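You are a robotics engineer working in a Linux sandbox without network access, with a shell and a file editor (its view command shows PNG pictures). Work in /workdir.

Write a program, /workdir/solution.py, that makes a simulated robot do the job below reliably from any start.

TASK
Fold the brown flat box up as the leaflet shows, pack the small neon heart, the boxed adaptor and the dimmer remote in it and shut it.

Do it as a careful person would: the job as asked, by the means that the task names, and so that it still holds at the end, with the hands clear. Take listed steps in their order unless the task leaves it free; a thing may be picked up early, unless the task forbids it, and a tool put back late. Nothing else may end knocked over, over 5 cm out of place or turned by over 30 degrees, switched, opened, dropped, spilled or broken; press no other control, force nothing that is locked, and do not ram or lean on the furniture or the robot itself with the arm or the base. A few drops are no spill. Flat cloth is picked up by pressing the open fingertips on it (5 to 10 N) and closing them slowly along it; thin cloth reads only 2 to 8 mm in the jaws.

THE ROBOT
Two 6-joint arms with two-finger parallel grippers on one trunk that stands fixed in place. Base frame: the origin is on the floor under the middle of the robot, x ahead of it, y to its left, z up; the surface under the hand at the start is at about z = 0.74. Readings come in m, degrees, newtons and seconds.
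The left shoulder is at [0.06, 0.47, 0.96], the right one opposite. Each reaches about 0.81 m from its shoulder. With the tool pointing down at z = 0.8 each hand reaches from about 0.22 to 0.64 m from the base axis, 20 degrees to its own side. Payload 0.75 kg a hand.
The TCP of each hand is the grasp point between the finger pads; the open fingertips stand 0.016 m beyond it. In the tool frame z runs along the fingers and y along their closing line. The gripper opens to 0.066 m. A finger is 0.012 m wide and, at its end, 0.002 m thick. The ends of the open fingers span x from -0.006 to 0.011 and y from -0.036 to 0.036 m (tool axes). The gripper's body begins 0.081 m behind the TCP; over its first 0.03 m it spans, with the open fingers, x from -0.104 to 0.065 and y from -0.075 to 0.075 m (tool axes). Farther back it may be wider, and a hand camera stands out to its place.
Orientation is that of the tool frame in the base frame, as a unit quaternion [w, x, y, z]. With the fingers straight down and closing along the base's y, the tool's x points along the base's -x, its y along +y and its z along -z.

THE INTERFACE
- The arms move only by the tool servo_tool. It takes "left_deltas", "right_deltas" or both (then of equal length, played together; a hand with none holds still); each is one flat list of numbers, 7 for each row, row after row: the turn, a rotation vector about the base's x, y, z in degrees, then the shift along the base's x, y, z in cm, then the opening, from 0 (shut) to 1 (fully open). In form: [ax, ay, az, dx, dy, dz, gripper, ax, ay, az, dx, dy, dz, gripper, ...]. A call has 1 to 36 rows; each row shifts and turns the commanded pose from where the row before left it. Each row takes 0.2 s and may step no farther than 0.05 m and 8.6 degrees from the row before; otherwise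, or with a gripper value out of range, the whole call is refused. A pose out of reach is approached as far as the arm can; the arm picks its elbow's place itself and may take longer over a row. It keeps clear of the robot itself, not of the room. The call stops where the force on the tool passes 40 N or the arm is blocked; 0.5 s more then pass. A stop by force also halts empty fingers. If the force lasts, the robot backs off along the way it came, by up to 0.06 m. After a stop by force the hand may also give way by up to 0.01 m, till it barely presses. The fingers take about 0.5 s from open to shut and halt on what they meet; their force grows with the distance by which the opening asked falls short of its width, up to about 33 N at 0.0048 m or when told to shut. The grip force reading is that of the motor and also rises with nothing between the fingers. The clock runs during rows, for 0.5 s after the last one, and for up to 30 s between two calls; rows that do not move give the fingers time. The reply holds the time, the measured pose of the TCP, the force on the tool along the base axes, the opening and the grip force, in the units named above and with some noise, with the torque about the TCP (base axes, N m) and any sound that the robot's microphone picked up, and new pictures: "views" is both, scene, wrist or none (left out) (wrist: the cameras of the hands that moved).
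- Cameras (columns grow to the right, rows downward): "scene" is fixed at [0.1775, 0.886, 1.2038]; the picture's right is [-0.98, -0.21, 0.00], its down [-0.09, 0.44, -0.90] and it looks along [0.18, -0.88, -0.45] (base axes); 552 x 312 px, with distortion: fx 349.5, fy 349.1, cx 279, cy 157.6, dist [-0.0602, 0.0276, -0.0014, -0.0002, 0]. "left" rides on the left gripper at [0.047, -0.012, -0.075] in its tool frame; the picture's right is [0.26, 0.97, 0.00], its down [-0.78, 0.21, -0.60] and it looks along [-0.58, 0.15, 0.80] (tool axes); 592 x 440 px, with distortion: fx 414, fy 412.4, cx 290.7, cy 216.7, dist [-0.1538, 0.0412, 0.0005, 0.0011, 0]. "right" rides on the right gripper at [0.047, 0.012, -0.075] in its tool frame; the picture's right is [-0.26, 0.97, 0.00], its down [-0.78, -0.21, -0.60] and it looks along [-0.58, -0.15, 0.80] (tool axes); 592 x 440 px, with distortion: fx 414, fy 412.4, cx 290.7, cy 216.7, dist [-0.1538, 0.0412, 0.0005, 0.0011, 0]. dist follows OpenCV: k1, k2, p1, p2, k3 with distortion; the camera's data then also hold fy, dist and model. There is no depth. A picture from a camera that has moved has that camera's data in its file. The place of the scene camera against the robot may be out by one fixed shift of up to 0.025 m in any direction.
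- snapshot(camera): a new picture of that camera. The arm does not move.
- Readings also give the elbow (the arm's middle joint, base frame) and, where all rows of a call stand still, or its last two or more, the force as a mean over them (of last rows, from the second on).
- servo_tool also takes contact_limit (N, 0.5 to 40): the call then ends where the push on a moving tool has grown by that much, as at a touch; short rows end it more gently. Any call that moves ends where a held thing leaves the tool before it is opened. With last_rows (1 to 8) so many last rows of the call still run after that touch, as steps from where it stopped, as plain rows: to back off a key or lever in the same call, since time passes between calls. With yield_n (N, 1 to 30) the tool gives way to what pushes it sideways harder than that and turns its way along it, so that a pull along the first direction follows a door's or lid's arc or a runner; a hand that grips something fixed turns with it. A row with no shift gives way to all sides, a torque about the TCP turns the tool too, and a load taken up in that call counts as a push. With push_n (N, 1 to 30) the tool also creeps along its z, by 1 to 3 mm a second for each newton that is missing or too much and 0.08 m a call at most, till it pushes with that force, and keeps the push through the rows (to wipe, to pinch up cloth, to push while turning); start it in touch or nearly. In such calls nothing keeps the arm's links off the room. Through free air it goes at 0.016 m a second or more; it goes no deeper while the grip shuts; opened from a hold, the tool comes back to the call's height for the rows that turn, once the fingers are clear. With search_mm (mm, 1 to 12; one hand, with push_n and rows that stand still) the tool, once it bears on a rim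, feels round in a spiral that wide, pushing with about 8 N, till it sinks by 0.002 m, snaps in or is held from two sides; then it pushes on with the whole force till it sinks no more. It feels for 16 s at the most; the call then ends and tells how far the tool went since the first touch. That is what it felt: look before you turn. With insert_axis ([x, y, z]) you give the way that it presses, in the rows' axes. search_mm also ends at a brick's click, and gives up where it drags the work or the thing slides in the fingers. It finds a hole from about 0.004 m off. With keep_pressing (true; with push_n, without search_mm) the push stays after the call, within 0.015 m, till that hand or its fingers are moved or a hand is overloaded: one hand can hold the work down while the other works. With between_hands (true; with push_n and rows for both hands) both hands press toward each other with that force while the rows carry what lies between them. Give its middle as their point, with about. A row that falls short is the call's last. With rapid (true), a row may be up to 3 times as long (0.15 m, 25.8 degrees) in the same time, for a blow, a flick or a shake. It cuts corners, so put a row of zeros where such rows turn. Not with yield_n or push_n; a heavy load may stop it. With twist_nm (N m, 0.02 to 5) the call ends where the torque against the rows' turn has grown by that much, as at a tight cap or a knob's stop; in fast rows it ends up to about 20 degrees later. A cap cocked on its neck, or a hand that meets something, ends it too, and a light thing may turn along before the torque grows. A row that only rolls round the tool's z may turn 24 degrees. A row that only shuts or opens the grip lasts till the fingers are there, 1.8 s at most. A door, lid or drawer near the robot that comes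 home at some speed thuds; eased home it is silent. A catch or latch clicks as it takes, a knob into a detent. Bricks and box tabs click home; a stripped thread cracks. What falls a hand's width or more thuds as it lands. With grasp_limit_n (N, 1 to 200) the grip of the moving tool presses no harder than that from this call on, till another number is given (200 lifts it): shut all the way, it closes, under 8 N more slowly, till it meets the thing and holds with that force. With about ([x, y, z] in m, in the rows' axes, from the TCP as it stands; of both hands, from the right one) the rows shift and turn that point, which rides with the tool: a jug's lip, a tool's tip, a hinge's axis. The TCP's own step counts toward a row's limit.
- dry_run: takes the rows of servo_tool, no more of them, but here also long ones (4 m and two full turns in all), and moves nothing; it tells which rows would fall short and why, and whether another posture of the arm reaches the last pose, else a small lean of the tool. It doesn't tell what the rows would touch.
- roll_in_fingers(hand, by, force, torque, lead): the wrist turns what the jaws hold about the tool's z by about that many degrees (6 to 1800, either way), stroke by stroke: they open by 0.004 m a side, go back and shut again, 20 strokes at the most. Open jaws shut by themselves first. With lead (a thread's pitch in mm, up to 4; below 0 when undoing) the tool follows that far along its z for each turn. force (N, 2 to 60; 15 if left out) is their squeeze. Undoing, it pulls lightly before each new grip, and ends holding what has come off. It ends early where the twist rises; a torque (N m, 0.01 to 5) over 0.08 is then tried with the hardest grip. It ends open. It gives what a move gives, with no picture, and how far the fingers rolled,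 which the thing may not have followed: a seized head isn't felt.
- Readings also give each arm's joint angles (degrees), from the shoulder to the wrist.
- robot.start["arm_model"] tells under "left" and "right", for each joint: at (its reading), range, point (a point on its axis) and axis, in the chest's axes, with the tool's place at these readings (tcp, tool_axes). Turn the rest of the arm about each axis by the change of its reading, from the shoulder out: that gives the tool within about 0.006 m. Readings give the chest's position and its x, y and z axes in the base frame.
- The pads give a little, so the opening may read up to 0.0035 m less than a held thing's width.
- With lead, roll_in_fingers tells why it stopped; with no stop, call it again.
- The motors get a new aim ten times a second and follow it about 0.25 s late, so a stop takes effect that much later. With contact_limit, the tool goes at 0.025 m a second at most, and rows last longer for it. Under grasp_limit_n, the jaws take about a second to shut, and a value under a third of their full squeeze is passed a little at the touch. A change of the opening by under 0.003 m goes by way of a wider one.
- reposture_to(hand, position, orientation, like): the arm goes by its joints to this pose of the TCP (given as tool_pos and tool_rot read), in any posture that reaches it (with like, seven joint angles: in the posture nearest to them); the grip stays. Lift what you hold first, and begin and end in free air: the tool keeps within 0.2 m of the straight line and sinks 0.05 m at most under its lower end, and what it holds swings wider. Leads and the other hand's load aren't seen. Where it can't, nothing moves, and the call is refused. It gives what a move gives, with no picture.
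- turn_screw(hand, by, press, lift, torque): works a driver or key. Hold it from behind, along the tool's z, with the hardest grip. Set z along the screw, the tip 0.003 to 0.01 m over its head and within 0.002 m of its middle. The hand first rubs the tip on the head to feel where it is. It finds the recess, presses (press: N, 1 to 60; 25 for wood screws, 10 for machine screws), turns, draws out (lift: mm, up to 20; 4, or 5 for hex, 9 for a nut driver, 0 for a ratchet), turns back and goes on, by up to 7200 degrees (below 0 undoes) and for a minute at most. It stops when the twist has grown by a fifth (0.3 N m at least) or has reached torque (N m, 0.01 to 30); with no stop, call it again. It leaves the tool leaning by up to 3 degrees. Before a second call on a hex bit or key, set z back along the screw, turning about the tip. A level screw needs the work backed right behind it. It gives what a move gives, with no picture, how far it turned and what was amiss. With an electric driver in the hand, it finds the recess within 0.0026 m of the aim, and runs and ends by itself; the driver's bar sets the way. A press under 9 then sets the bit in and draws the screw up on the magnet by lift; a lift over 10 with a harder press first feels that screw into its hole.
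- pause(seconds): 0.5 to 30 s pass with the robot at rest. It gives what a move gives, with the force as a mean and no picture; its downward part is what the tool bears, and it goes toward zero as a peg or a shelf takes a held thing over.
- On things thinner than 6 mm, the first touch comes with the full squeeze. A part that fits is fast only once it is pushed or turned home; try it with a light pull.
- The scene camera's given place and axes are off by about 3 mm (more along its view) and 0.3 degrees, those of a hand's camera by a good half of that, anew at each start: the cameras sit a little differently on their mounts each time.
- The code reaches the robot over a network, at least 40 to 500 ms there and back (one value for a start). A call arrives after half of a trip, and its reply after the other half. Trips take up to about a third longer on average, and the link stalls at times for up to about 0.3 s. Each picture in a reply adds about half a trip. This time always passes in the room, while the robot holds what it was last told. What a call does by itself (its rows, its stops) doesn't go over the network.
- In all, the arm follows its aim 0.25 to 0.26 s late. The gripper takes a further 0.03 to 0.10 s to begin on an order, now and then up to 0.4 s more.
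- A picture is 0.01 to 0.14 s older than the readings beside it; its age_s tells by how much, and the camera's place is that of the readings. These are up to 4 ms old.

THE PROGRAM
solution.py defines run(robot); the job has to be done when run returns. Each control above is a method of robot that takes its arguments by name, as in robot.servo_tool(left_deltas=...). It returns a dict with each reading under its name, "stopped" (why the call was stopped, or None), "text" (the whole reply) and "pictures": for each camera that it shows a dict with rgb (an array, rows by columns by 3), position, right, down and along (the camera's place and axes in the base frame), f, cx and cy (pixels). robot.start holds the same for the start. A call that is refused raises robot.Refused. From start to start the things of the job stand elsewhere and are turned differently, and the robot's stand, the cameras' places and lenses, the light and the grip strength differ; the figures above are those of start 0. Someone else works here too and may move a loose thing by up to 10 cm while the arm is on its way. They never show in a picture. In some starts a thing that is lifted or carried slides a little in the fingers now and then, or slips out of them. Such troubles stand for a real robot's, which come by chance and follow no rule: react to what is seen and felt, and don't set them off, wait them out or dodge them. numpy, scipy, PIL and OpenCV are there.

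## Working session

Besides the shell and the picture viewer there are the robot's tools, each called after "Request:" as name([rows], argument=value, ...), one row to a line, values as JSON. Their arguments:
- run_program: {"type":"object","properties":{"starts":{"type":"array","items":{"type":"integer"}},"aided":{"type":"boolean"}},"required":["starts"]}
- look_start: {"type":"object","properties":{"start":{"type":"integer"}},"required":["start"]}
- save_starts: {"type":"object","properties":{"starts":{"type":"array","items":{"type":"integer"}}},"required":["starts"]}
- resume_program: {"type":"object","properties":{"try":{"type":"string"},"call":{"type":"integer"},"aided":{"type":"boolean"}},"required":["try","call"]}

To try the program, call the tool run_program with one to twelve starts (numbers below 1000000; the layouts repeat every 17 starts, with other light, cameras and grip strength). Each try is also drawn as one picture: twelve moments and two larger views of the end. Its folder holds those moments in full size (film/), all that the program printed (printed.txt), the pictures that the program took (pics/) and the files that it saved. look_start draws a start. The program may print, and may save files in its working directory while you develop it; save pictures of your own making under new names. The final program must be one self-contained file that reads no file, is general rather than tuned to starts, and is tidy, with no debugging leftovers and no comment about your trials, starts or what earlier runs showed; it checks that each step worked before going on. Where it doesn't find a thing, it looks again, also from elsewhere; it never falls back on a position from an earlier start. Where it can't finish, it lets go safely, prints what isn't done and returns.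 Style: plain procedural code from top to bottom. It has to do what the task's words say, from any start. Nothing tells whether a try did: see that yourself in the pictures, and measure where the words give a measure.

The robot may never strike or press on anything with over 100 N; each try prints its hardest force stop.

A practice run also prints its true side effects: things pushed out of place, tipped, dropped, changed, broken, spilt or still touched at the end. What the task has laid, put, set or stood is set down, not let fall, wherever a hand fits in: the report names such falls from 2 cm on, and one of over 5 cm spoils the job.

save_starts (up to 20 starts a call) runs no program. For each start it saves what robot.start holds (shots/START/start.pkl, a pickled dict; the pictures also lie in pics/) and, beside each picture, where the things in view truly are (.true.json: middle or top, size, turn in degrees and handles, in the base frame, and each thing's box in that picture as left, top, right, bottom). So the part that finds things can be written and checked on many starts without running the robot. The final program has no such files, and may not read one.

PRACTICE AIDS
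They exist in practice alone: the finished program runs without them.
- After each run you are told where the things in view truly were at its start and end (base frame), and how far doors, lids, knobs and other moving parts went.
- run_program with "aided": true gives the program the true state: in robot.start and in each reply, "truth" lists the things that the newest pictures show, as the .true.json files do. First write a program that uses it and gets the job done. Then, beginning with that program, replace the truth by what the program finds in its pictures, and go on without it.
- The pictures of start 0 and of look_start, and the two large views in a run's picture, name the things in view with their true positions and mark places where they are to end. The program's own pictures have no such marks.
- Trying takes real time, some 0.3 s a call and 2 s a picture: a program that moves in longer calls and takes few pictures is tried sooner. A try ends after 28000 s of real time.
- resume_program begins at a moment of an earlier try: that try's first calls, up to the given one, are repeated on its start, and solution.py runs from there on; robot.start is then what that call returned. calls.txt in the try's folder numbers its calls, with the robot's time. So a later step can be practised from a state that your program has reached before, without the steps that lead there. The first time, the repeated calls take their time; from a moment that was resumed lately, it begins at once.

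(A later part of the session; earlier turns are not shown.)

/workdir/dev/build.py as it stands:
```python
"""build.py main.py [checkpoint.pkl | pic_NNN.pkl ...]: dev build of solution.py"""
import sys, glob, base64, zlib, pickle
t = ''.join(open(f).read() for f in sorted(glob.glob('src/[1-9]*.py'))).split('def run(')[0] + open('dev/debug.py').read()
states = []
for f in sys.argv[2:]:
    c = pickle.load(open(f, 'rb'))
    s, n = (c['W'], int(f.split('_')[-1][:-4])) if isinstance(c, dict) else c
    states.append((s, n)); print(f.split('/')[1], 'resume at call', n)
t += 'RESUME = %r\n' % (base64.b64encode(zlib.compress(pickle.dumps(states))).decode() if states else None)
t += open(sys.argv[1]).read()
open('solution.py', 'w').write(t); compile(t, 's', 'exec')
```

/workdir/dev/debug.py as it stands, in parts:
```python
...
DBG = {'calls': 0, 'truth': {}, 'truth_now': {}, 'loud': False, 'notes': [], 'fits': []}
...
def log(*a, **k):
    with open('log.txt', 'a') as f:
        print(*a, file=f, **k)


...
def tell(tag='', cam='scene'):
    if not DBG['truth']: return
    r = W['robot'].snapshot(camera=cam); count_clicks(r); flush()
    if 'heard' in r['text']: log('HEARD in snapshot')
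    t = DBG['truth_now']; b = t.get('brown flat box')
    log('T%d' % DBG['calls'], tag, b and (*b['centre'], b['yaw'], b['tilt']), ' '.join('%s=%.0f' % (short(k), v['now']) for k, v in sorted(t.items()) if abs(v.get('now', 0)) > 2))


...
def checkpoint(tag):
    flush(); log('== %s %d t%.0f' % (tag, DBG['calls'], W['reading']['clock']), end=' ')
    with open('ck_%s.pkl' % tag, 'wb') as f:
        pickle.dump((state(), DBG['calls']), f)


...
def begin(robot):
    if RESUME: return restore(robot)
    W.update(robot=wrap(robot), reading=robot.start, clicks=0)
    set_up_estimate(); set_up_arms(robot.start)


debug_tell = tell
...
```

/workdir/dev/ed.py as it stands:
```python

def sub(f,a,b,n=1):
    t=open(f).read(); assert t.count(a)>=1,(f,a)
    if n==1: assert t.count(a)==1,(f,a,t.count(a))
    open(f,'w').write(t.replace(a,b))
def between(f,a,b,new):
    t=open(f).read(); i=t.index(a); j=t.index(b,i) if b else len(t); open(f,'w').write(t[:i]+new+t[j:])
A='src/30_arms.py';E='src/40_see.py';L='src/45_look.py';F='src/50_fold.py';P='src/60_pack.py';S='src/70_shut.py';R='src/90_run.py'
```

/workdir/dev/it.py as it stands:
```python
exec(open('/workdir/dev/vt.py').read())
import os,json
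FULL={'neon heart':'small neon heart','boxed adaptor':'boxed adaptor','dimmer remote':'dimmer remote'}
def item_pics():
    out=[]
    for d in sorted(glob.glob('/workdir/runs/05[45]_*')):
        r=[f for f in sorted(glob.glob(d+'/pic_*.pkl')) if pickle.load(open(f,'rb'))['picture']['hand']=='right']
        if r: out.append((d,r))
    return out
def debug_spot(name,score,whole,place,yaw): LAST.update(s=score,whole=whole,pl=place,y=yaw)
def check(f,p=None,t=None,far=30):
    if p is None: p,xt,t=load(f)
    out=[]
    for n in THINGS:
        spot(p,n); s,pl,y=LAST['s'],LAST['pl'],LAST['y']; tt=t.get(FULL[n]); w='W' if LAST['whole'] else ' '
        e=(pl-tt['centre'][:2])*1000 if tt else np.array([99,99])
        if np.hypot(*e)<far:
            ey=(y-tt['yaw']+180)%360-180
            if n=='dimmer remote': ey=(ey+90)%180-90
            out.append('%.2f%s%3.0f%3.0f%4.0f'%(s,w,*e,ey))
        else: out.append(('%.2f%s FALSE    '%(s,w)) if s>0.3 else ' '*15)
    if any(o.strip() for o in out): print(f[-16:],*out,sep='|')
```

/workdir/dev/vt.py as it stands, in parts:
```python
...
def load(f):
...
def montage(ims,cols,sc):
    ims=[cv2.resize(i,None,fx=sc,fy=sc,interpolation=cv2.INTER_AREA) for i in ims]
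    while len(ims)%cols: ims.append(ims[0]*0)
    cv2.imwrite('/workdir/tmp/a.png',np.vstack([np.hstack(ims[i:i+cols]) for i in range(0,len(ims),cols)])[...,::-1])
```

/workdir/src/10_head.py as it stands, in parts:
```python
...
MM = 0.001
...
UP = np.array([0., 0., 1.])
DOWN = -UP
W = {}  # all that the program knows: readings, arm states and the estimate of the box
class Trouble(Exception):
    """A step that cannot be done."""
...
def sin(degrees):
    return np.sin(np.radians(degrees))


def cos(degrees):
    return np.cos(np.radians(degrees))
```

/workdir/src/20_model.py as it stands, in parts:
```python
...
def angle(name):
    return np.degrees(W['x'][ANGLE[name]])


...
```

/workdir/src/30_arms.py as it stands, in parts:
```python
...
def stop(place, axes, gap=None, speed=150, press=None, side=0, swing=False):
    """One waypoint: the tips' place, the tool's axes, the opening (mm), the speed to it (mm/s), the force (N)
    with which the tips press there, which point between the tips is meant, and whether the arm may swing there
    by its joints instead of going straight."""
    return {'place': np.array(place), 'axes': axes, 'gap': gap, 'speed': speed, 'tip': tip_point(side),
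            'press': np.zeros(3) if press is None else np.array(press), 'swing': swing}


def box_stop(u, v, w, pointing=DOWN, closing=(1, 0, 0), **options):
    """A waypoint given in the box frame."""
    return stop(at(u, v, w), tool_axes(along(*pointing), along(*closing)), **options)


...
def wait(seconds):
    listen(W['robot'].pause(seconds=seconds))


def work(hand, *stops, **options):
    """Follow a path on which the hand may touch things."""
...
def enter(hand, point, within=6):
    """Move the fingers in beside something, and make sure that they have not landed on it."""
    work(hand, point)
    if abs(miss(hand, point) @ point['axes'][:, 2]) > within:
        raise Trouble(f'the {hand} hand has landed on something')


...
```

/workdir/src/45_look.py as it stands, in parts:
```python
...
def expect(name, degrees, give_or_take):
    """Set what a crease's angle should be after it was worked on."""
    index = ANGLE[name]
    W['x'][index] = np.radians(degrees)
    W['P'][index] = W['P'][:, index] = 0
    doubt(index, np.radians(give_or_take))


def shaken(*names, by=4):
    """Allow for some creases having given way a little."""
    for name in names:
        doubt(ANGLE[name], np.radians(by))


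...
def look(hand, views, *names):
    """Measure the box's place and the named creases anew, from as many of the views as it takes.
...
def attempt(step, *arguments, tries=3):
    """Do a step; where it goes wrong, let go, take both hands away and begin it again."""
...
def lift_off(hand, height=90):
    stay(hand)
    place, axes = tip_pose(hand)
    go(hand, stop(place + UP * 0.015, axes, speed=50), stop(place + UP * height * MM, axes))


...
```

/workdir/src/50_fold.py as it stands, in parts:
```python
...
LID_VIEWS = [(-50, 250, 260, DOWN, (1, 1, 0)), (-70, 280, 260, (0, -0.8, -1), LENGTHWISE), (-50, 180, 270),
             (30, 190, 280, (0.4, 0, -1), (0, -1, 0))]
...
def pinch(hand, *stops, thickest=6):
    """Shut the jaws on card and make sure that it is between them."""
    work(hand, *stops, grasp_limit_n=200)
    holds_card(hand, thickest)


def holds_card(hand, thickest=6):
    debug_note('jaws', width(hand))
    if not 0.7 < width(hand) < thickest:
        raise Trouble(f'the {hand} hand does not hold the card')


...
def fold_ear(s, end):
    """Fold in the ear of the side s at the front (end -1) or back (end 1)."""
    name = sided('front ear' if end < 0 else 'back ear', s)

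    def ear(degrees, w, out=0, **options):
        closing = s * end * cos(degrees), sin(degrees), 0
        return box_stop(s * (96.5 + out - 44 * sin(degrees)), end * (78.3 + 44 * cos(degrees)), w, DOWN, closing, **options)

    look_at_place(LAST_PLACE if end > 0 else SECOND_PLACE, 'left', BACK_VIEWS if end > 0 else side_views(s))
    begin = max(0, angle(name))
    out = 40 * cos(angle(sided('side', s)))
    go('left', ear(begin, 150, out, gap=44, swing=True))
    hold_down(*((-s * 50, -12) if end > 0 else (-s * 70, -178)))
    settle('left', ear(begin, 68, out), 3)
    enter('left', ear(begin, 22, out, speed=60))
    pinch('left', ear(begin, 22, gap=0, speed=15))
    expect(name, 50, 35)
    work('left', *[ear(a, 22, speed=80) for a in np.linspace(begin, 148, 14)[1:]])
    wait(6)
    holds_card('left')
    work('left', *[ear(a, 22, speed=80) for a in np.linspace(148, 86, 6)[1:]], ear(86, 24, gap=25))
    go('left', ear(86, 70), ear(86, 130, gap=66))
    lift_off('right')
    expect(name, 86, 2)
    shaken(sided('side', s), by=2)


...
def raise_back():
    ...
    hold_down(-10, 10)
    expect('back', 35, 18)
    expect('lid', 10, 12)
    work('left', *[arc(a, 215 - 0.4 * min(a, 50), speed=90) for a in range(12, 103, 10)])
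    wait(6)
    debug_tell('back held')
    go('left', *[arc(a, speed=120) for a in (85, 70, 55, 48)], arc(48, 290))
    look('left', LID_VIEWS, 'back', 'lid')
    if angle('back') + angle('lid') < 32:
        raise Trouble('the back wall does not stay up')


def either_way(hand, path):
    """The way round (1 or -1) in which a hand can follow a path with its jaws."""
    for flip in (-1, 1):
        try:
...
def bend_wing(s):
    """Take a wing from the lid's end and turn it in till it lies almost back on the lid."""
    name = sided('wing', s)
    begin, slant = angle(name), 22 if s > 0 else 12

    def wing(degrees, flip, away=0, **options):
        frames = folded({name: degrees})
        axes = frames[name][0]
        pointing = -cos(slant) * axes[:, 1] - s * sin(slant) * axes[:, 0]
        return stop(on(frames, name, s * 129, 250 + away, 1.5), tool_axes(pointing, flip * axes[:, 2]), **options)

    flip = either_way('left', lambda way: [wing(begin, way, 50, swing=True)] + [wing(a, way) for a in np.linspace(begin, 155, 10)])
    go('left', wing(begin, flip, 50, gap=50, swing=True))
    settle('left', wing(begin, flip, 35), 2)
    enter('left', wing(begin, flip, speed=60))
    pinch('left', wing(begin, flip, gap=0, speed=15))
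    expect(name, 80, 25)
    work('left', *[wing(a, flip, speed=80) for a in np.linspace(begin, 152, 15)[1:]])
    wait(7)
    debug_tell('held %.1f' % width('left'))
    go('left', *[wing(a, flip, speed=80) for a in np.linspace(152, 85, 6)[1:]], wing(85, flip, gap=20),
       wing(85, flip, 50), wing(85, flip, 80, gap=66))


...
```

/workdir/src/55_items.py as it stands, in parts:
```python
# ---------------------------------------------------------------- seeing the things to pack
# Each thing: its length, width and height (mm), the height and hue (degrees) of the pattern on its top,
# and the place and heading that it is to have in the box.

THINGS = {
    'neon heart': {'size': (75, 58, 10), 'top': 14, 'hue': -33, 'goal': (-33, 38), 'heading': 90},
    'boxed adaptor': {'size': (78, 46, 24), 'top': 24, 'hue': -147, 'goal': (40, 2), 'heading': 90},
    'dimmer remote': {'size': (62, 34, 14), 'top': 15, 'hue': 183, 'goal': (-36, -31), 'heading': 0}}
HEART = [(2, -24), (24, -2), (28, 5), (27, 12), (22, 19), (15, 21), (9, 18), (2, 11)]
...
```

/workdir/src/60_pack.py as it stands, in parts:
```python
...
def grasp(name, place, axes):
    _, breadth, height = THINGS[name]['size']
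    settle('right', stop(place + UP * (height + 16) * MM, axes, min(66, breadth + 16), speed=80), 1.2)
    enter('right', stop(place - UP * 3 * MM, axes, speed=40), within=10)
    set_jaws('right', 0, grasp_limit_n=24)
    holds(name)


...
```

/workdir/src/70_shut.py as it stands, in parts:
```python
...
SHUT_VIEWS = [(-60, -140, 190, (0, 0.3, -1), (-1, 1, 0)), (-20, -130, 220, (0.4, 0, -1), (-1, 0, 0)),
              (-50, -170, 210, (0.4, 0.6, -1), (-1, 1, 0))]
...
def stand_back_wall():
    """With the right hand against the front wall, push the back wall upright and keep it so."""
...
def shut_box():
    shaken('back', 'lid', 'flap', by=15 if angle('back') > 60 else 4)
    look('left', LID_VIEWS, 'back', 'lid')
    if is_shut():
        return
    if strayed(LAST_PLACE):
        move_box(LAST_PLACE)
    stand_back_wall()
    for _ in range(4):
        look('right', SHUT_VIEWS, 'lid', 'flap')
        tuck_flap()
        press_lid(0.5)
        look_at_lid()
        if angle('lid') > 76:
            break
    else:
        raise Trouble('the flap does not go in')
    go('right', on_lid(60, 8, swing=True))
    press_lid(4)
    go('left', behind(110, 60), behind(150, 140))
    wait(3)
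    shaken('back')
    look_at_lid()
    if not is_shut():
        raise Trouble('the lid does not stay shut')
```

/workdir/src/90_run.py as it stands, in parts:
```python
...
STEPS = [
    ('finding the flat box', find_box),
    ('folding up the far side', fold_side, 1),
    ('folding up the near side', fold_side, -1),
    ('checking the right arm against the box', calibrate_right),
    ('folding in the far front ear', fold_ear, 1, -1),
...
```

View /workdir/runs/075_start27/film.png

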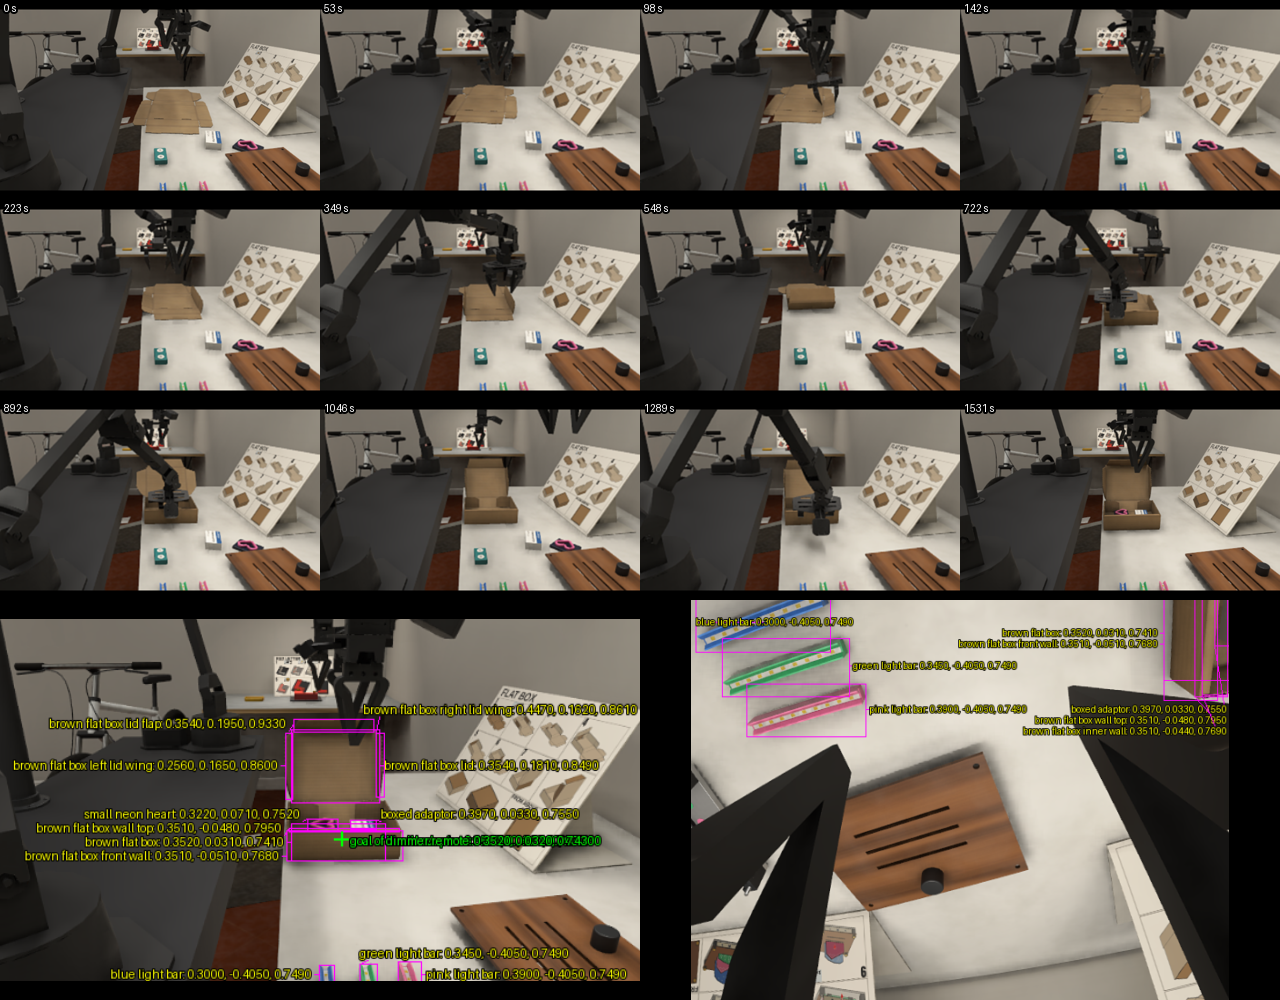

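```bash
cd /workdir && cat > dev/x4.py <<'E'
def run(robot):
    begin(robot)
    shaken('back', 'lid', 'flap', by=4)
    look('left', LID_VIEWS, 'back', 'lid'); tell('before')
    DBG['loud'] = True
    stand_back_wall()
    tell('after', 'scene')
    look('right', SHUT_VIEWS, 'lid', 'flap')
E
python3 dev/build.py dev/x4.py runs/075_start27/ck_18.pkl runs/075_start21/ck_18.pkl; grep "^#58[2-8]" runs/075_start27/moves.txt | cut -c1-140
cat > tmp/q.py <<'E'
exec(open('/workdir/dev/it.py').read())
ims=[]
for n in (581,589):
    p,xt,t=load('runs/075_start27/pic_%03d.pkl'%n); ims.append(p['rgb'])
montage(ims,2,0.9)
E
python3 tmp/q.py
```

```text
075_start27 resume at call 575
075_start21 resume at call 460
#582 t1281 l [ -0.8 274.1  82.7] e[-0.8  1.6 -5.2] F[-0.  0.  1.] w66.0 N0 
#583 t1289 r [  0.3 -97.1  42. ] e[ 0.3 -2.1  0. ] F[-2. -2.  2.] w64.1 N0 
#584 t1290 r [  1.4 -84.9  42.5] e[1.4 1.1 0.5] F[-2. -2.  2.] w64.1 N0 
#585 t1295 l [14.  70.1 71. ] e[14.  11.3 -1.5] F[-2. 13.  4.] w64.4 N0 
#587 t1304 r [   1.  -168.   175.1] e[1.  2.  5.1] F[ 2.  2. -1.] w64.1 N0 
#588 t1308 r [ -61.4 -141.2  185.3] e[-1.4 -1.2 -4.7] F[-2. -3.  0.] w64.1 N0 
```

Request:
resume_program(try="075_start27", call=575, aided=true)

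```text
start 27: the program ran to its end; ended at 1311 s after 17 calls; force stops 3, the hardest at 40 N; side effects: order box lid is still touched; picture: runs/076_start27/film.png
truly, at the start (base frame, m): brown flat box middle [0.373, 0.114, 0.741], turned -7.0 degrees; small neon heart middle [0.565, -0.19, 0.749], turned 134.0 degrees; brown flat box inside top [0.373, 0.116, 0.743], turned -7.0 degrees; boxed adaptor middle [0.468, -0.15, 0.752], turned -102.0 degrees; dimmer remote middle [0.302, -0.223, 0.748], turned -89.0 degrees; brown flat box back wall middle [0.386, 0.221, 0.741], turned to -0.0 degrees (shut 90.0, open 0.0); brown flat box right side middle [0.495, 0.099, 0.741], turned to 0.0 degrees (shut 90.0, open 0.0); brown flat box front wall middle [0.36, 0.006, 0.741], turned to -0.0 degrees (shut 90.0, open 0.0); brown flat box right back ear middle [0.508, 0.206, 0.741], turned to 0.0 degrees (shut 90.0, open 0.0); brown flat box left side middle [0.25, 0.129, 0.741], turned to -0.0 degrees (shut 90.0, open 0.0); brown flat box wall top middle [0.356, -0.023, 0.741], turned to -0.0 degrees (shut 90.0, open 0.0); brown flat box right front ear middle [0.482, -0.008, 0.741], turned to -0.0 degrees (shut 90.0, open 0.0); brown flat box left back ear middle [0.263, 0.235, 0.741], turned to 0.0 degrees (shut 90.0, open 0.0); brown flat box inner wall middle [0.352, -0.052, 0.741], turned to -0.0 degrees (shut 90.0, open 0.0); brown flat box left front ear middle [0.238, 0.022, 0.741], turned to -0.0 degrees (shut 90.0, open 0.0); brown flat box lid middle [0.398, 0.324, 0.741], turned to 0.0 degrees (shut 90.0, open 0.0)
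truly, at the end (base frame, m): brown flat box middle [0.352, 0.046, 0.741], turned 1.0 degrees; small neon heart middle [0.319, 0.084, 0.752], turned -89.0 degrees; brown flat box inside top [0.352, 0.048, 0.743], turned 1.0 degrees; boxed adaptor middle [0.396, 0.048, 0.755], turned -90.0 degrees; dimmer remote middle [0.315, 0.016, 0.751], turned -179.0 degrees; brown flat box back wall middle [0.35, 0.128, 0.768], turned to 90.5 degrees (shut 90.0, open 0.0); brown flat box lid middle [0.351, 0.084, 0.858], turned to 33.6 degrees (shut 90.0, open 0.0); brown flat box right back ear middle [0.418, 0.126, 0.769], turned to 90.0 degrees (shut 90.0, open 0.0); brown flat box left back ear middle [0.283, 0.123, 0.768], turned to 90.0 degrees (shut 90.0, open 0.0); brown flat box lid flap middle [0.352, 0.02, 0.924], turned to 49.4 degrees (shut 90.0, open 0.0); brown flat box right lid wing middle [0.444, 0.068, 0.849], turned to 86.8 degrees (shut 90.0, open 0.0); brown flat box left lid wing middle [0.257, 0.064, 0.849], turned to 82.6 degrees (shut 90.0, open 0.0); brown flat box right side middle [0.449, 0.048, 0.768], turned to 88.9 degrees (shut 90.0, open 0.0); brown flat box left side middle [0.255, 0.044, 0.768], turned to 90.3 degrees (shut 90.0, open 0.0); brown flat box wall top middle [0.353, -0.032, 0.795], turned to 84.6 degrees (shut 90.0, open 0.0); brown flat box inner wall middle [0.353, -0.028, 0.769], turned to 94.6 degrees (shut 90.0, open 0.0)
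truly, parts that move: brown flat box back wall turns from 90 (shut) to 0 (open) degrees: -0 at the start, -1.7 to 90.6 on the way, 90.5 at the end; brown flat box right side turns from 90 (shut) to 0 (open) degrees: 0 at the start, 0 to 138.7 on the way, 88.9 at the end; brown flat box front wall turns from 90 (shut) to 0 (open) degrees: -0 at the start, -2 to 91.4 on the way, 89.5 at the end; brown flat box right back ear turns from 90 (shut) to 0 (open) degrees: 0 at the start, -6.1 to 139.5 on the way, 90 at the end; brown flat box left side turns from 90 (shut) to 0 (open) degrees: -0 at the start, -0 to 142.5 on the way, 90.3 at the end; brown flat box wall top turns from 90 (shut) to 0 (open) degrees: -0 at the start, -0.1 to 97.3 on the way, 84.6 at the end; brown flat box right front ear turns from 90 (shut) to 0 (open) degrees: -0 at the start, -6 to 145 on the way, 90.8 at the end; brown flat box left back ear turns from 90 (shut) to 0 (open) degrees: 0 at the start, -13.4 to 147.9 on the way, 90 at the end
```

View /workdir/tmp/a.png

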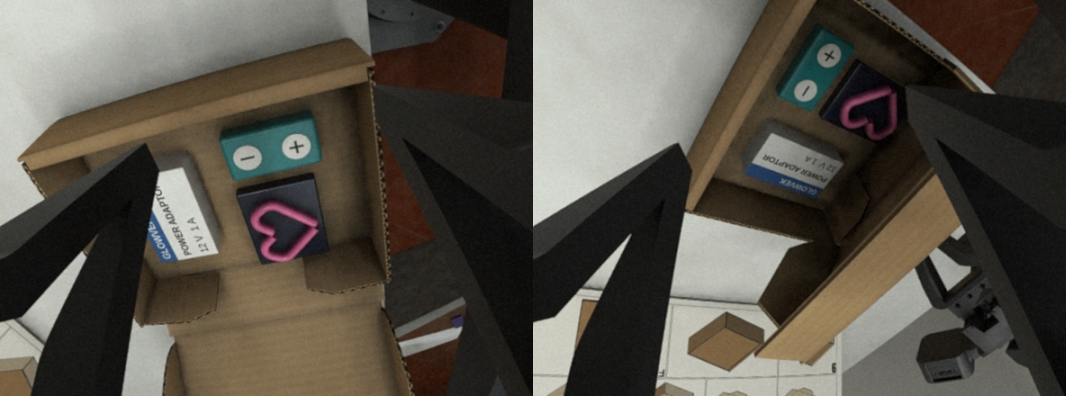

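```bash
cd /workdir && dev/lg 076_start27 . 20 200; for s in 1 7 9 12 15 16; do grep -o "wing[+-]=[0-9]*/[0-9]*" runs/073_start$s/log.txt | grep -v "=0\|/0" | tr '\n' ' '; grep "held 2" runs/073_start$s/log.txt | grep -o "wing[+-]=1[0-9]*" | tr '\n' ' '; echo; done;  for s in 17 19 20 21 23 25 27 30 31; do grep -o "wing[+-]=[0-9][0-9]" runs/075_start$s/log.txt | tr '\n' ' ';  grep -o "lid=[0-9]* flap=[0-9]* r" runs/075_start$s/log.txt | tr '\n' ' '; echo; done
```

```text
--- runs/076_start27
L578 t1270 (0.353 0.075 1) e(-1 0 -1) back=36/37 lid=10/8 l190:0.99
T579 before (0.354, 0.075, 0.741, 2.0, 0) back=37 be+=85 be-=87 flap=50 lid=8 top=85 wing+=87 wing-=85
#580 t1274 l [-16.5 343.4 245.1] e[-0.2 -1.9  4.3] F[3. 0. 0.] w66.0 N0 
#581 t1277 r [ -43.2 -107.2  133.1] e[-3.2 -2.2 -6.9] F[-3. -4. -0.] w64.1 N0 
L582 t1277 (0.355 0.071 1) e(1 -4 -1) r105:0.99
#583 t1282 l [ -0.1 275.2  83.4] e[-0.1  2.7 -4.6] F[1. 0. 1.] w66.0 N0 
#584 t1289 r [  1.5 -97.   41.7] e[ 1.5 -2.  -0.3] F[-2. -3.  2.] w64.1 N0 
#585 t1290 r [ -0.3 -86.3  41.6] e[-0.3 -0.3 -0.4] F[-2. -2.  2.] w64.1 N0 
#586 t1295 l [12.9 69.8 70. ] e[12.9 11.  -2.5] F[-3. 14.  4.] w64.2 N0 
T588 behind (0.363, 0.066, 0.744, 0.0, 2) back=91 be+=92 be-=91 front=90 fre+=91 inner=94 lid=40 side+=89 top=85 wing+=87 wing-=83
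#589 t1304 r [  -0.7 -168.7  172.6] e[-0.7  1.3  2.6] F[ 2.  2. -1.] w64.1 N0 
T590 after (0.352, 0.047, 0.741, 1.0, 0) back=90 be+=90 be-=90 flap=49 front=90 lid=34 side+=89 side-=90 top=85 wing+=87 wing-=83
#591 t1310 r [ -60.4 -140.9  187.6] e[-0.4 -0.9 -2.4] F[-2. -3. -0.] w64.1 N0 
L592 t1310 (0.352 0.043 1) e(-0 -3 -0) lid=34/34 flap=47/49 r161:0.81 r161:0.81 r161:0.81
wing-=87/86 wing+=149 wing-=146 
wing-=87/87 wing+=149 wing-=146 
wing-=87/86 wing+=150 
wing-=87/87 wing+=150 wing-=148 
wing-=87/86 wing+=149 wing-=146 
wing-=86/86 wing+=147 wing-=147 
wing+=84 wing-=87 lid=50 flap=47 r 
wing+=86 wing-=87 lid=50 flap=48 r 
wing+=86 wing-=87 lid=49 flap=47 r 
wing+=87 wing-=86 
wing+=87 wing-=87 lid=51 flap=47 r 
wing+=88 wing-=86 lid=50 flap=49 r 
wing+=86 wing-=86 lid=36 flap=47 r lid=39 flap=61 r lid=37 flap=66 r 
wing+=86 wing-=88 lid=48 flap=48 r 
wing+=87 wing-=85 lid=48 flap=47 r 
```

```bash
cd /workdir && dev/lg 075_start21 "== 08" 9 150;  awk '{n=substr($1,2)+0} n>=305 && n<=345' runs/075_start21/moves.txt | grep " l " | cut -c1-90; for s in 1 7 9 12 15 16; do grep "back held" runs/073_start$s/log.txt | cut -c1-150; done
```

```text
--- runs/075_start21
== 08 306 t543 >> folding in the far back ear
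L309 t549 (0.351 0.078 -2) l153:0.97
    jaws 2.0 jaws 3.1
== 09 325 t582 >> folding in the near back ear
L330 t591 (0.356 0.079 -2) l143:0.98
    jaws 2.0 jaws 2.0
== 10 345 t628 >> raising the back wall
L350 t637 (0.354 0.078 -3) l102:0.97
L353 t644 (0.353 0.079 -3) r234:1.00
#308 t549 l [-41.5 161.4 133.1] e[-1.5  1.4 -6.9] F[ 0. -1.  2.] w65.9 N0 
#310 t551 l [ 95.9 126.  143.6] e[-0.7  3.7 -6.4] F[-4.  2.  0.] w43.7 N0 
#317 t561 l [ 94.8 119.8  70.1] e[-1.8 -2.5  2.1] F[0. 0. 0.] w43.7 N0 
#318 t562 l [ 95.9 122.   68.7] e[-0.7 -0.3  0.7] F[-4.  2.  1.] w43.7 N0 
#319 t563 l [ 97.2 123.8  19.4] e[ 0.6  1.5 -2.6] F[ 1. -1.  2.] w43.7 N0 
#320 t564 l [ 97.7 124.1  18.3] e[ 1.2  1.8 -3.7] F[ 2. -1.  1.] w2.0 N33 
#321 t570 l [71.8 53.  18.2] e[-1.4 12.  -3.8] F[-13.  14.   5.] w2.7 N33 
#323 t579 l [56.1 84.6 25.4] e[3.5 3.2 1.4] F[ 3. -2. -2.] w25.0 N0 
#324 t581 l [ 56.8  82.7 130.4] e[4.2 1.4 0.4] F[ 0.  0. -1.] w65.5 N0 
#329 t591 l [-40.  156.6 146. ] e[-0.  -3.4  6. ] F[ 1. -3. -0.] w65.5 N0 
#331 t597 l [-95.6 124.5 151. ] e[0.6 2.2 1. ] F[ 3. -4. -0.] w44.9 N0 
#338 t607 l [-97.9 122.6  63.8] e[-1.7  0.3 -4.2] F[ 0. -1.  2.] w44.9 N0 
#339 t608 l [-96.9 122.8  20.9] e[-0.7  0.5 -1.1] F[ 1. -1.  0.] w44.9 N0 
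#340 t609 l [-95.7 123.2  20.3] e[ 0.8  0.9 -1.7] F[ 3. -0.  1.] w2.0 N33 
#341 t615 l [-72.3  45.7  19.6] e[ 0.9  4.7 -2.4] F[-1.  4.  2.] w2.0 N33 
#343 t625 l [-52.9  81.3  24.5] e[-0.3 -0.   0.5] F[ 2. -2. -3.] w25.0 N0 
#344 t626 l [-51.2  81.8 131.6] e[1.4 0.5 1.6] F[-0. -0. -2.] w65.9 N0 
T378 back held (0.346, 0.084, 0.741, -2.0, 0) back=90 be+=90 be-=90 front=90 fre-=90 inner=90 lid=16 side+=89 side-=90 top=89
T333 back held (0.355, 0.07, 0.741, -1.0, 0) back=90 be+=90 be-=90 front=90 fre-=90 inner=92 lid=16 side+=89 side-=90 top=87
T321 back held (0.364, 0.078, 0.741, 1.0, 0) back=90 be+=90 be-=90 front=90 fre-=90 inner=92 lid=15 side+=89 side-=89 top=87
T336 back held (0.361, 0.082, 0.741, -1.0, 0) back=90 be+=90 be-=90 front=90 fre-=90 inner=87 lid=16 side+=90 side-=90 top=93
T328 back held (0.361, 0.079, 0.741, 1.0, 0) back=90 be+=90 be-=90 front=90 fre-=90 inner=92 lid=18 side+=89 side-=90 top=87
T368 back held (0.356, 0.092, 0.741, -1.0, 0) back=90 be+=90 be-=90 front=90 fre-=90 inner=89 lid=16 side+=89 side-=90 top=90
```

```bash
cd /workdir && cat > tmp/e.py <<'E'
exec(open('dev/ed.py').read())
sub(F,'''        return box_stop(s * (96.5 + out - 44 * sin(degrees)), end * (78.3 + 44 * cos(degrees)), w, DOWN, closing, **options)''',
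'''        return box_stop(s * (96.5 + out - 47 * sin(degrees)), end * (78.3 + 47 * cos(degrees)), w, DOWN, closing, **options)''')
sub(F,'''    enter('left', ear(begin, 22, out, speed=60))
    pinch('left', ear(begin, 22, gap=0, speed=15))
    expect(name, 50, 35)
    work('left', *[ear(a, 22, speed=80) for a in np.linspace(begin, 148, 14)[1:]])
    wait(6)
    holds_card('left')
    work('left', *[ear(a, 22, speed=80) for a in np.linspace(148, 86, 6)[1:]], ear(86, 24, gap=25))''',
'''    enter('left', ear(begin, 31, out, speed=60))
    pinch('left', ear(begin, 31, gap=0, speed=15))
    expect(name, 50, 35)
    work('left', *[ear(a, 31, speed=80) for a in np.linspace(begin, 149, 14)[1:]])
    wait(7)
    debug_tell('ear held')
    holds_card('left')
    work('left', *[ear(a, 31, speed=80) for a in np.linspace(149, 86, 6)[1:]], ear(86, 33, gap=25))''')
sub(F,"for a in np.linspace(begin, 155, 10)]","for a in np.linspace(begin, 163, 10)]")
sub(F,'''np.linspace(begin, 152, 15)[1:]])
    wait(7)''','''np.linspace(begin, 161, 15)[1:]])
    wait(9)''')
sub(F,"*[wing(a, flip, speed=80) for a in np.linspace(152, 85, 6)[1:]], wing(85, flip, gap=20),\n       wing(85, flip, 50), wing(85, flip, 80, gap=66))",
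"*[wing(a, flip, speed=80) for a in np.linspace(161, 90, 6)[1:]], wing(90, flip, gap=20),\n       wing(90, flip, 50), wing(90, flip, 80, gap=66))")
E
python3 tmp/e.py; cat > dev/x4.py <<'E'
def run(robot):
    begin(robot)
    for n in range(W['step'], 13):
        text, step, *arguments = STEPS[n]
        W['step'] = n; checkpoint('%02d' % n); log('>>', text)
        attempt(step, *arguments); tell('done')
    checkpoint('13')
E
python3 dev/build.py dev/x4.py runs/075_start21/ck_08.pkl
```

```text
075_start21 resume at call 306
```

Request:
resume_program(try="075_start21", call=306, aided=true)

```text
start 21: the program ran to its end; ended at 758 s after 96 calls; force stops 2, the hardest at 42 N; side effects: order box is still touched; picture: runs/077_start21/film.png
truly, at the start (base frame, m): brown flat box middle [0.391, 0.135, 0.741], turned -10.0 degrees; small neon heart middle [0.578, -0.184, 0.749], turned 95.0 degrees; brown flat box inside top [0.391, 0.137, 0.743], turned -10.0 degrees; boxed adaptor middle [0.445, -0.15, 0.752], turned -106.0 degrees; dimmer remote middle [0.322, -0.143, 0.748], turned -102.0 degrees; brown flat box back wall middle [0.409, 0.242, 0.741], turned to -0.0 degrees (shut 90.0, open 0.0); brown flat box front wall middle [0.373, 0.029, 0.741], turned to -0.0 degrees (shut 90.0, open 0.0); brown flat box left side middle [0.269, 0.156, 0.741], turned to 0.0 degrees (shut 90.0, open 0.0); brown flat box right side middle [0.512, 0.115, 0.741], turned to 0.0 degrees (shut 90.0, open 0.0); brown flat box wall top middle [0.368, -0.001, 0.741], turned to -0.0 degrees (shut 90.0, open 0.0); brown flat box left back ear middle [0.288, 0.262, 0.741], turned to 0.0 degrees (shut 90.0, open 0.0); brown flat box right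 back ear middle [0.53, 0.221, 0.741], turned to 0.0 degrees (shut 90.0, open 0.0); brown flat box left front ear middle [0.252, 0.05, 0.741], turned to -0.0 degrees (shut 90.0, open 0.0); brown flat box right front ear middle [0.494, 0.009, 0.741], turned to -0.0 degrees (shut 90.0, open 0.0); brown flat box inner wall middle [0.363, -0.03, 0.741], turned to -0.0 degrees (shut 90.0, open 0.0); brown flat box lid middle [0.426, 0.344, 0.741], turned to 0.0 degrees (shut 90.0, open 0.0)
truly, at the end (base frame, m): brown flat box middle [0.347, 0.074, 0.741], turned -2.0 degrees; small neon heart middle [0.578, -0.184, 0.749], turned 95.0 degrees; brown flat box inside top [0.348, 0.076, 0.743], turned -2.0 degrees; boxed adaptor middle [0.445, -0.15, 0.752], turned -106.0 degrees; dimmer remote middle [0.322, -0.143, 0.748], turned -102.0 degrees; brown flat box inner wall middle [0.345, -0.001, 0.768], turned to 87.3 degrees (shut 90.0, open 0.0); brown flat box front wall middle [0.345, -0.008, 0.768], turned to 89.5 degrees (shut 90.0, open 0.0); brown flat box left side middle [0.251, 0.077, 0.768], turned to 89.6 degrees (shut 90.0, open 0.0); brown flat box wall top middle [0.345, -0.004, 0.794], turned to 91.9 degrees (shut 90.0, open 0.0); brown flat box left back ear middle [0.282, 0.155, 0.768], turned to 88.0 degrees (shut 90.0, open 0.0); brown flat box back wall middle [0.35, 0.176, 0.759], turned to 40.8 degrees (shut 90.0, open 0.0); brown flat box right side middle [0.444, 0.071, 0.768], turned to 89.4 degrees (shut 90.0, open 0.0); brown flat box right front ear middle [0.413, -0.006, 0.768], turned to 89.6 degrees (shut 90.0, open 0.0); brown flat box right back ear middle [0.417, 0.152, 0.768], turned to 87.0 degrees (shut 90.0, open 0.0); brown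 flat box lid flap middle [0.355, 0.334, 0.883], turned to -6.4 degrees (shut 90.0, open 0.0); brown flat box left lid wing middle [0.26, 0.248, 0.842], turned to 88.0 degrees (shut 90.0, open 0.0)
truly, parts that move: brown flat box back wall turns from 90 (shut) to 0 (open) degrees: -0 at the start, -1.7 to 90.5 on the way, 40.8 at the end; brown flat box front wall turns from 90 (shut) to 0 (open) degrees: -0 at the start, -1.7 to 91.2 on the way, 89.5 at the end; brown flat box left side turns from 90 (shut) to 0 (open) degrees: 0 at the start, 0 to 143.8 on the way, 89.6 at the end; brown flat box right side turns from 90 (shut) to 0 (open) degrees: 0 at the start, 0 to 142.3 on the way, 89.4 at the end; brown flat box wall top turns from 90 (shut) to 0 (open) degrees: -0 at the start, -0.2 to 97.8 on the way, 91.9 at the end; brown flat box left back ear turns from 90 (shut) to 0 (open) degrees: 0 at the start, -17.1 to 149.1 on the way, 88 at the end; brown flat box right back ear turns from 90 (shut) to 0 (open) degrees: 0 at the start, -13.1 to 147.5 on the way, 87 at the end; brown flat box left front ear turns from 90 (shut) to 0 (open) degrees: -0 at the start, -16.8 to 147.5 on the way, 89.6 at the end
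```

```bash
cd /workdir && dev/lg 077 . 40 200 | sed 's/front=90 //; s/fre[+-]=9[01] //g; s/(0.[0-9]*, 0.[0-9]*, 0.74[0-9], /(/'; awk '$3=="l" && $0 ~ /N3[0-9]/' runs/077*/moves.txt | cut -c1-90
```

```text
--- runs/077_start21
== 08 306 t543 >> folding in the far back ear
L309 t549 (0.351 0.078 -2) e(5 -4 -1) l152:0.96
    jaws 2.0
T323 ear held (-1.0, 0) be+=148 be-=-4 inner=87 side+=89 side-=90 top=93
    jaws 2.0
T327 done (-1.0, 0) be+=87 be-=-4 inner=87 side+=89 side-=90 top=92
== 09 327 t584 >> folding in the near back ear
L332 t593 (0.349 0.068 -2) e(6 -4 -1) l151:0.96
    jaws 2.0
T343 ear held (-2.0, 0) be+=87 be-=149 inner=87 side+=90 side-=92 top=92
    jaws 2.0
T347 done (-2.0, 0) be+=87 be-=88 inner=87 side+=90 side-=90 top=92
== 10 347 t629 >> raising the back wall
L352 t639 (0.350 0.073 -2) e(5 -2 -0) l98:0.96
L355 t645 (0.349 0.074 -3) e(4 -1 -1) r239:1.00
    jaws 8.6 jaws 8.6
T372 back held (-3.0, 0) back=90 be+=90 be-=90 inner=87 lid=16 side+=90 side-=90 top=92
L375 t687 (0.351 0.070 -3) e(4 -5 -0) back=40/41 lid=5 l209:0.99
T376 done (-3.0, 0) back=41 be+=87 be-=88 inner=87 side+=90 side-=90 top=92
== 11 376 t687 >> folding the far wing
L378 t688 (0.352 0.070 -3) e(5 -5 -0) back=40/41 lid=4 wing+=-0 l201:1.00
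    jaws 2.0
T385 held 3.9 (-2.0, 0) back=44 be-=88 flap=-16 inner=87 lid=-5 side+=89 side-=90 top=92 wing+=150
L388 t724 (0.351 0.070 -2) e(5 -6 -0) back=38/40 lid=1 wing+=89 l182:0.99
T389 done (-2.0, 0) back=40 be+=87 be-=88 inner=87 side+=89 side-=90 top=92
== 12 389 t724 >> folding the near wing
L391 t725 (0.351 0.070 -3) e(5 -6 -1) back=38/40 lid=1 wing-=0 l196:1.00
    jaws 2.0
T398 held 4.7 (-2.0, 0) back=38 be-=88 flap=-18 inner=87 lid=-5 side+=89 side-=90 top=92 wing-=148
L401 t758 (0.352 0.069 -2) e(5 -5 -0) back=39/41 lid=-0 wing-=88 l182:0.99
T402 done (-2.0, 0) back=41 be+=87 be-=88 flap=-6 inner=87 side+=89 side-=90 top=92
== 13 402 t758 
#320 t564 l [ 96.7 125.2  27.1] e[ 0.2 -0.1 -3.9] F[ 1. -2.  2.] w2.0 N33 
#321 t570 l [68.5 35.1 27.1] e[-3.8 -2.9 -3.9] F[-2. -0. -2.] w2.0 N33 
#340 t610 l [-95.3 125.   30. ] e[ 1.2 -0.3 -1. ] F[ 5. -1. -1.] w2.0 N33 
#341 t615 l [-72.   49.2  29.1] e[ 0.2 11.2 -1.9] F[-5. 13.  5.] w2.0 N33 
#382 t699 l [127.5 205.  114.4] e[-1.5  0.2 -1.6] F[1. 2. 3.] w2.0 N34 
#383 t705 l [ 57.9 197.  125.8] e[0.5 0.5 1.2] F[ 3. -3. -2.] w3.9 N33 
#395 t733 l [-127.5  212.4  106. ] e[ 1.5  0.1 -1.6] F[ 3. -3. -0.] w2.0 N32 
#396 t739 l [-61.7 209.  110.6] e[-4.3  4.2 -6.3] F[-6.  9.  6.] w4.3 N33 
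```

```bash
cd /workdir && cat > tmp/e.py <<'E'
exec(open('dev/ed.py').read())
sub(F,'''    for _ in range(4):
        shaken('back', 'lid', 'flap')
        look('left', LID_VIEWS, 'back', 'lid', name)
        if angle(name) > 83:
            return
''','''    for enough in (85, 85, 83, 83):
        shaken('back', 'lid', 'flap')
        look('left', LID_VIEWS, 'back', 'lid', name)
        if angle(name) > enough:
            return
''')
sub(F,"begin, 163, 10)","begin, 161, 10)")
sub(F,"begin, 161, 15)","begin, 159, 15)")
sub(F,"np.linspace(161, 90, 6)","np.linspace(159, 90, 6)")
sub(F,'''    if angle('back') + angle('lid') < 32:
        raise Trouble('the back wall does not stay up')
''','''    if angle('back') + angle('lid') < 32:
        raise Trouble('the back wall does not stay up')
    if angle('back') < 30:
        lift_off('right')
        for s in (1, -1):
            fold_ear(s, 1)
''')
sub('src/55_items.py',"'top': 14, 'hue': -33,","'grip': -3, 'top': 14, 'hue': -33,")
sub('src/55_items.py',"'top': 24, 'hue': -147,","'grip': 4, 'top': 24, 'hue': -147,")
sub('src/55_items.py',"'top': 15, 'hue': 183,","'grip': 2, 'top': 15, 'hue': 183,")
sub('src/55_items.py',"# Each thing: its length, width and height (mm), the height and hue (degrees) of the pattern on its top,\n# and the place and heading that it is to have in the box.",
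"# Each thing: its length, width and height (mm), the height that the fingertips aim for beside it, the height\n# and hue (degrees) of the pattern on its top, and the place and heading that it is to have in the box.")
sub(P,"stop(place - UP * 3 * MM, axes, speed=40), within=10)","stop(place + UP * THINGS[name]['grip'] * MM, axes, speed=40), within=10)")
E
python3 tmp/e.py
for s in 17 19 20 21 23 25 27 30 31; do n=$(grep -o "== 06 [0-9]*" runs/075_start$s/log.txt | cut -d' ' -f3); echo "-- $s $(sed -n '/== 06/,/== 07/p' runs/075_start$s/log.txt | grep -o 'front=.*' | tr '\n' ' ')";  awk -v a=$n '{n=substr($1,2)+0} n>=a+8 && n<=a+17 && $3=="r"' runs/075_start$s/moves.txt | sed -n '3,4p' | cut -c1-75; done
```

```text
-- 17 front=51 top=43 r170:1.00 
#210 t357 r [-35.4 -55.4  95. ] e[-0.4  1.3 -2.4] F[-2. -8.  0.] w64.1 N1 
#211 t360 r [-31.6 -35.2  83.9] e[ 3.4 -0.5 13.6] F[ -7. -22.  30.] w64.7 N
-- 19 front=50 top=42 r129:1.00 
#209 t354 r [-33.3 -56.5  95.3] e[ 1.7  0.1 -2. ] F[-2. -7.  0.] w66.0 N0 
#210 t356 r [-29.2 -35.7  86.1] e[ 5.8 -1.1 15.7] F[ -6. -19.  31.] w65.0 N
-- 20 front=51 top=56 r151:1.00 
#219 t383 r [-35.9 -54.8  95.6] e[-0.9  1.9 -1.8] F[-4. -9.  1.] w64.3 N2 
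#220 t386 r [-34.8 -32.1  73.4] e[0.2 2.5 3.1] F[-2. -5. 19.] w64.1 N0 
-- 21 front=53 top=57 r146:0.99 
#235 t387 r [-36.1 -57.6  92.6] e[-1.1 -0.9 -4.7] F[ -3. -11.  -0.] w64.7 N
#236 t390 r [-29.  -36.3  86.3] e[ 6.  -1.6 16. ] F[-1. -4.  5.] w65.9 N0  
-- 23 front=51 top=35 r131:1.00 front=51 top=45 r170:1.00 
#213 t380 r [-35.3 -56.5  95.9] e[-0.2  0.1 -1.4] F[-2. -9. -1.] w66.0 N0 
#214 t383 r [-29.2 -36.3  86.1] e[ 5.8 -1.6 15.8] F[ -8. -18.  30.] w64.1 N
-- 25 front=51 top=60 r143:0.99 r119:0.98 
#216 t434 r [-37.6 -55.2  97.3] e[-2.6  1.5 -0.1] F[-2. -8.  1.] w64.4 N1 
#217 t438 r [-36.5 -33.9  71.6] e[-1.5  0.8  1.2] F[-1. -6. 20.] w64.1 N0 
-- 27 front=51 top=48 r167:1.00 
#240 t485 r [-35.  -57.3  92.2] e[-0.  -0.7 -5.1] F[ -4. -14.   0.] w66.0 N
#241 t488 r [-24.9 -37.9  84.2] e[10.1 -3.3 13.9] F[ 1. -2.  5.] w66.0 N0  
-- 30 front=53 top=49 r145:0.99 
#215 t424 r [-33.7 -55.6  94.9] e[ 1.3  1.1 -2.5] F[-2. -6.  1.] w64.2 N0 
#216 t427 r [-32.6 -35.   81. ] e[ 2.4 -0.3 10.6] F[ -7. -14.  26.] w64.5 N
-- 31 front=51 top=50 r157:1.00 
#217 t397 r [-37.8 -55.5  95. ] e[-2.8  1.1 -2.3] F[-3. -8.  0.] w65.9 N0 
#218 t400 r [-35.5 -34.7  79.4] e[-0.5  0.   9.1] F[ -7. -17.  27.] w64.5 N
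```

```bash
cd /workdir && for s in 1 7 9 12 15 16; do l=$(grep "front held" runs/073_start$s/log.txt | head -1); echo "$l" | cut -c1-150; n=$(echo $l | cut -d' ' -f1 | tr -d T); awk -v a=$n '{n=substr($1,2)+0} n>=a-3 && n<=a' runs/073_start$s/moves.txt | cut -c1-80;  grep -B3 "front held" runs/073_start$s/log.txt | grep "^L" | tail -1 | cut -c1-60; done
```

```text
T228 front held (0.361, 0.231, 0.742, -1.0, 0) front=89 fre+=94 fre-=90 inner=14 side+=92 side-=90 top=98
#225 t394 r [-34.4 -55.1  96.1] e[ 0.6  1.6 -1.2] F[-2. -8.  0.] w65.9 N0 
#226 t397 r [-34.2 -32.9  74.5] e[0.8 1.8 4.2] F[-1. -3. 21.] w64.5 N0 
L217 t374 (0.361 0.229 -1) e(1 5 1) l118:1.00
T216 front held (0.36, 0.231, 0.741, 1.0, 0) front=91 fre+=92 fre-=91 inner=15 side+=91 side-=90 top=98
#213 t389 r [-37.6 -54.1  96. ] e[-2.6  2.5 -1.3] F[-2. -8.  0.] w66.0 N0 
#214 t392 r [-35.5 -33.3  72.2] e[-0.5  1.4  1.8] F[-3. -8. 21.] w64.3 N0 
L205 t368 (0.359 0.227 -1) e(-3 0 0) l120:0.99
T211 front held (0.361, 0.227, 0.741, 2.0, 0) front=90 fre+=90 fre-=90 inner=16 side+=91 side-=90 top=97
#208 t374 r [-36.5 -53.4  95.6] e[-1.5  3.3 -1.7] F[-2. -7. -0.] w63.9 N0 
#209 t377 r [-35.6 -32.1  72.2] e[-0.6  2.6  1.8] F[-2. -5. 20.] w64.3 N0 
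L200 t353 (0.353 0.221 -0) e(-2 -1 -0) l108:1.00
T216 front held (0.37, 0.227, 0.741, 0.0, 0) front=91 fre+=91 fre-=90 inner=16 side+=91 side-=90 top=98
#213 t374 r [-35.  -55.3  95.8] e[ 0.   1.4 -1.6] F[ -3. -10.   0.] w64.4 N1 
#214 t377 r [-33.7 -34.4  73.7] e[1.3 0.3 3.3] F[-4. -9. 21.] w64.4 N0 
L205 t354 (0.360 0.229 0) e(-6 4 0) l120:0.98
T216 front held (0.344, 0.233, 0.741, 1.0, 0) front=91 fre+=100 fre-=102 inner=12 side+=87 side-=90 top=76
#213 t351 r [-37.9 -53.7  94.7] e[-2.9  3.  -2.6] F[-3. -8.  0.] w66.0 N0 
#214 t354 r [-34.6 -33.8  84.7] e[ 0.4  0.9 14.3] F[ -6. -19.  29.] w64.8 N0 
L205 t330 (0.355 0.220 -2) e(5 -1 -1) l105:0.99
T247 front held (0.361, 0.234, 0.741, -1.0, 0) front=90 fre+=92 fre-=90 inner=16 side+=91 side-=90 top=97
#244 t410 r [-34.7 -54.2  97. ] e[ 0.3  2.4 -0.3] F[-2. -8.  0.] w66.1 N0 
#245 t412 r [-34.9 -32.3  73.2] e[0.1 2.4 2.9] F[-1. -5. 20.] w64.3 N0 
L236 t389 (0.360 0.227 -1) e(0 -3 0) l117:0.98
```

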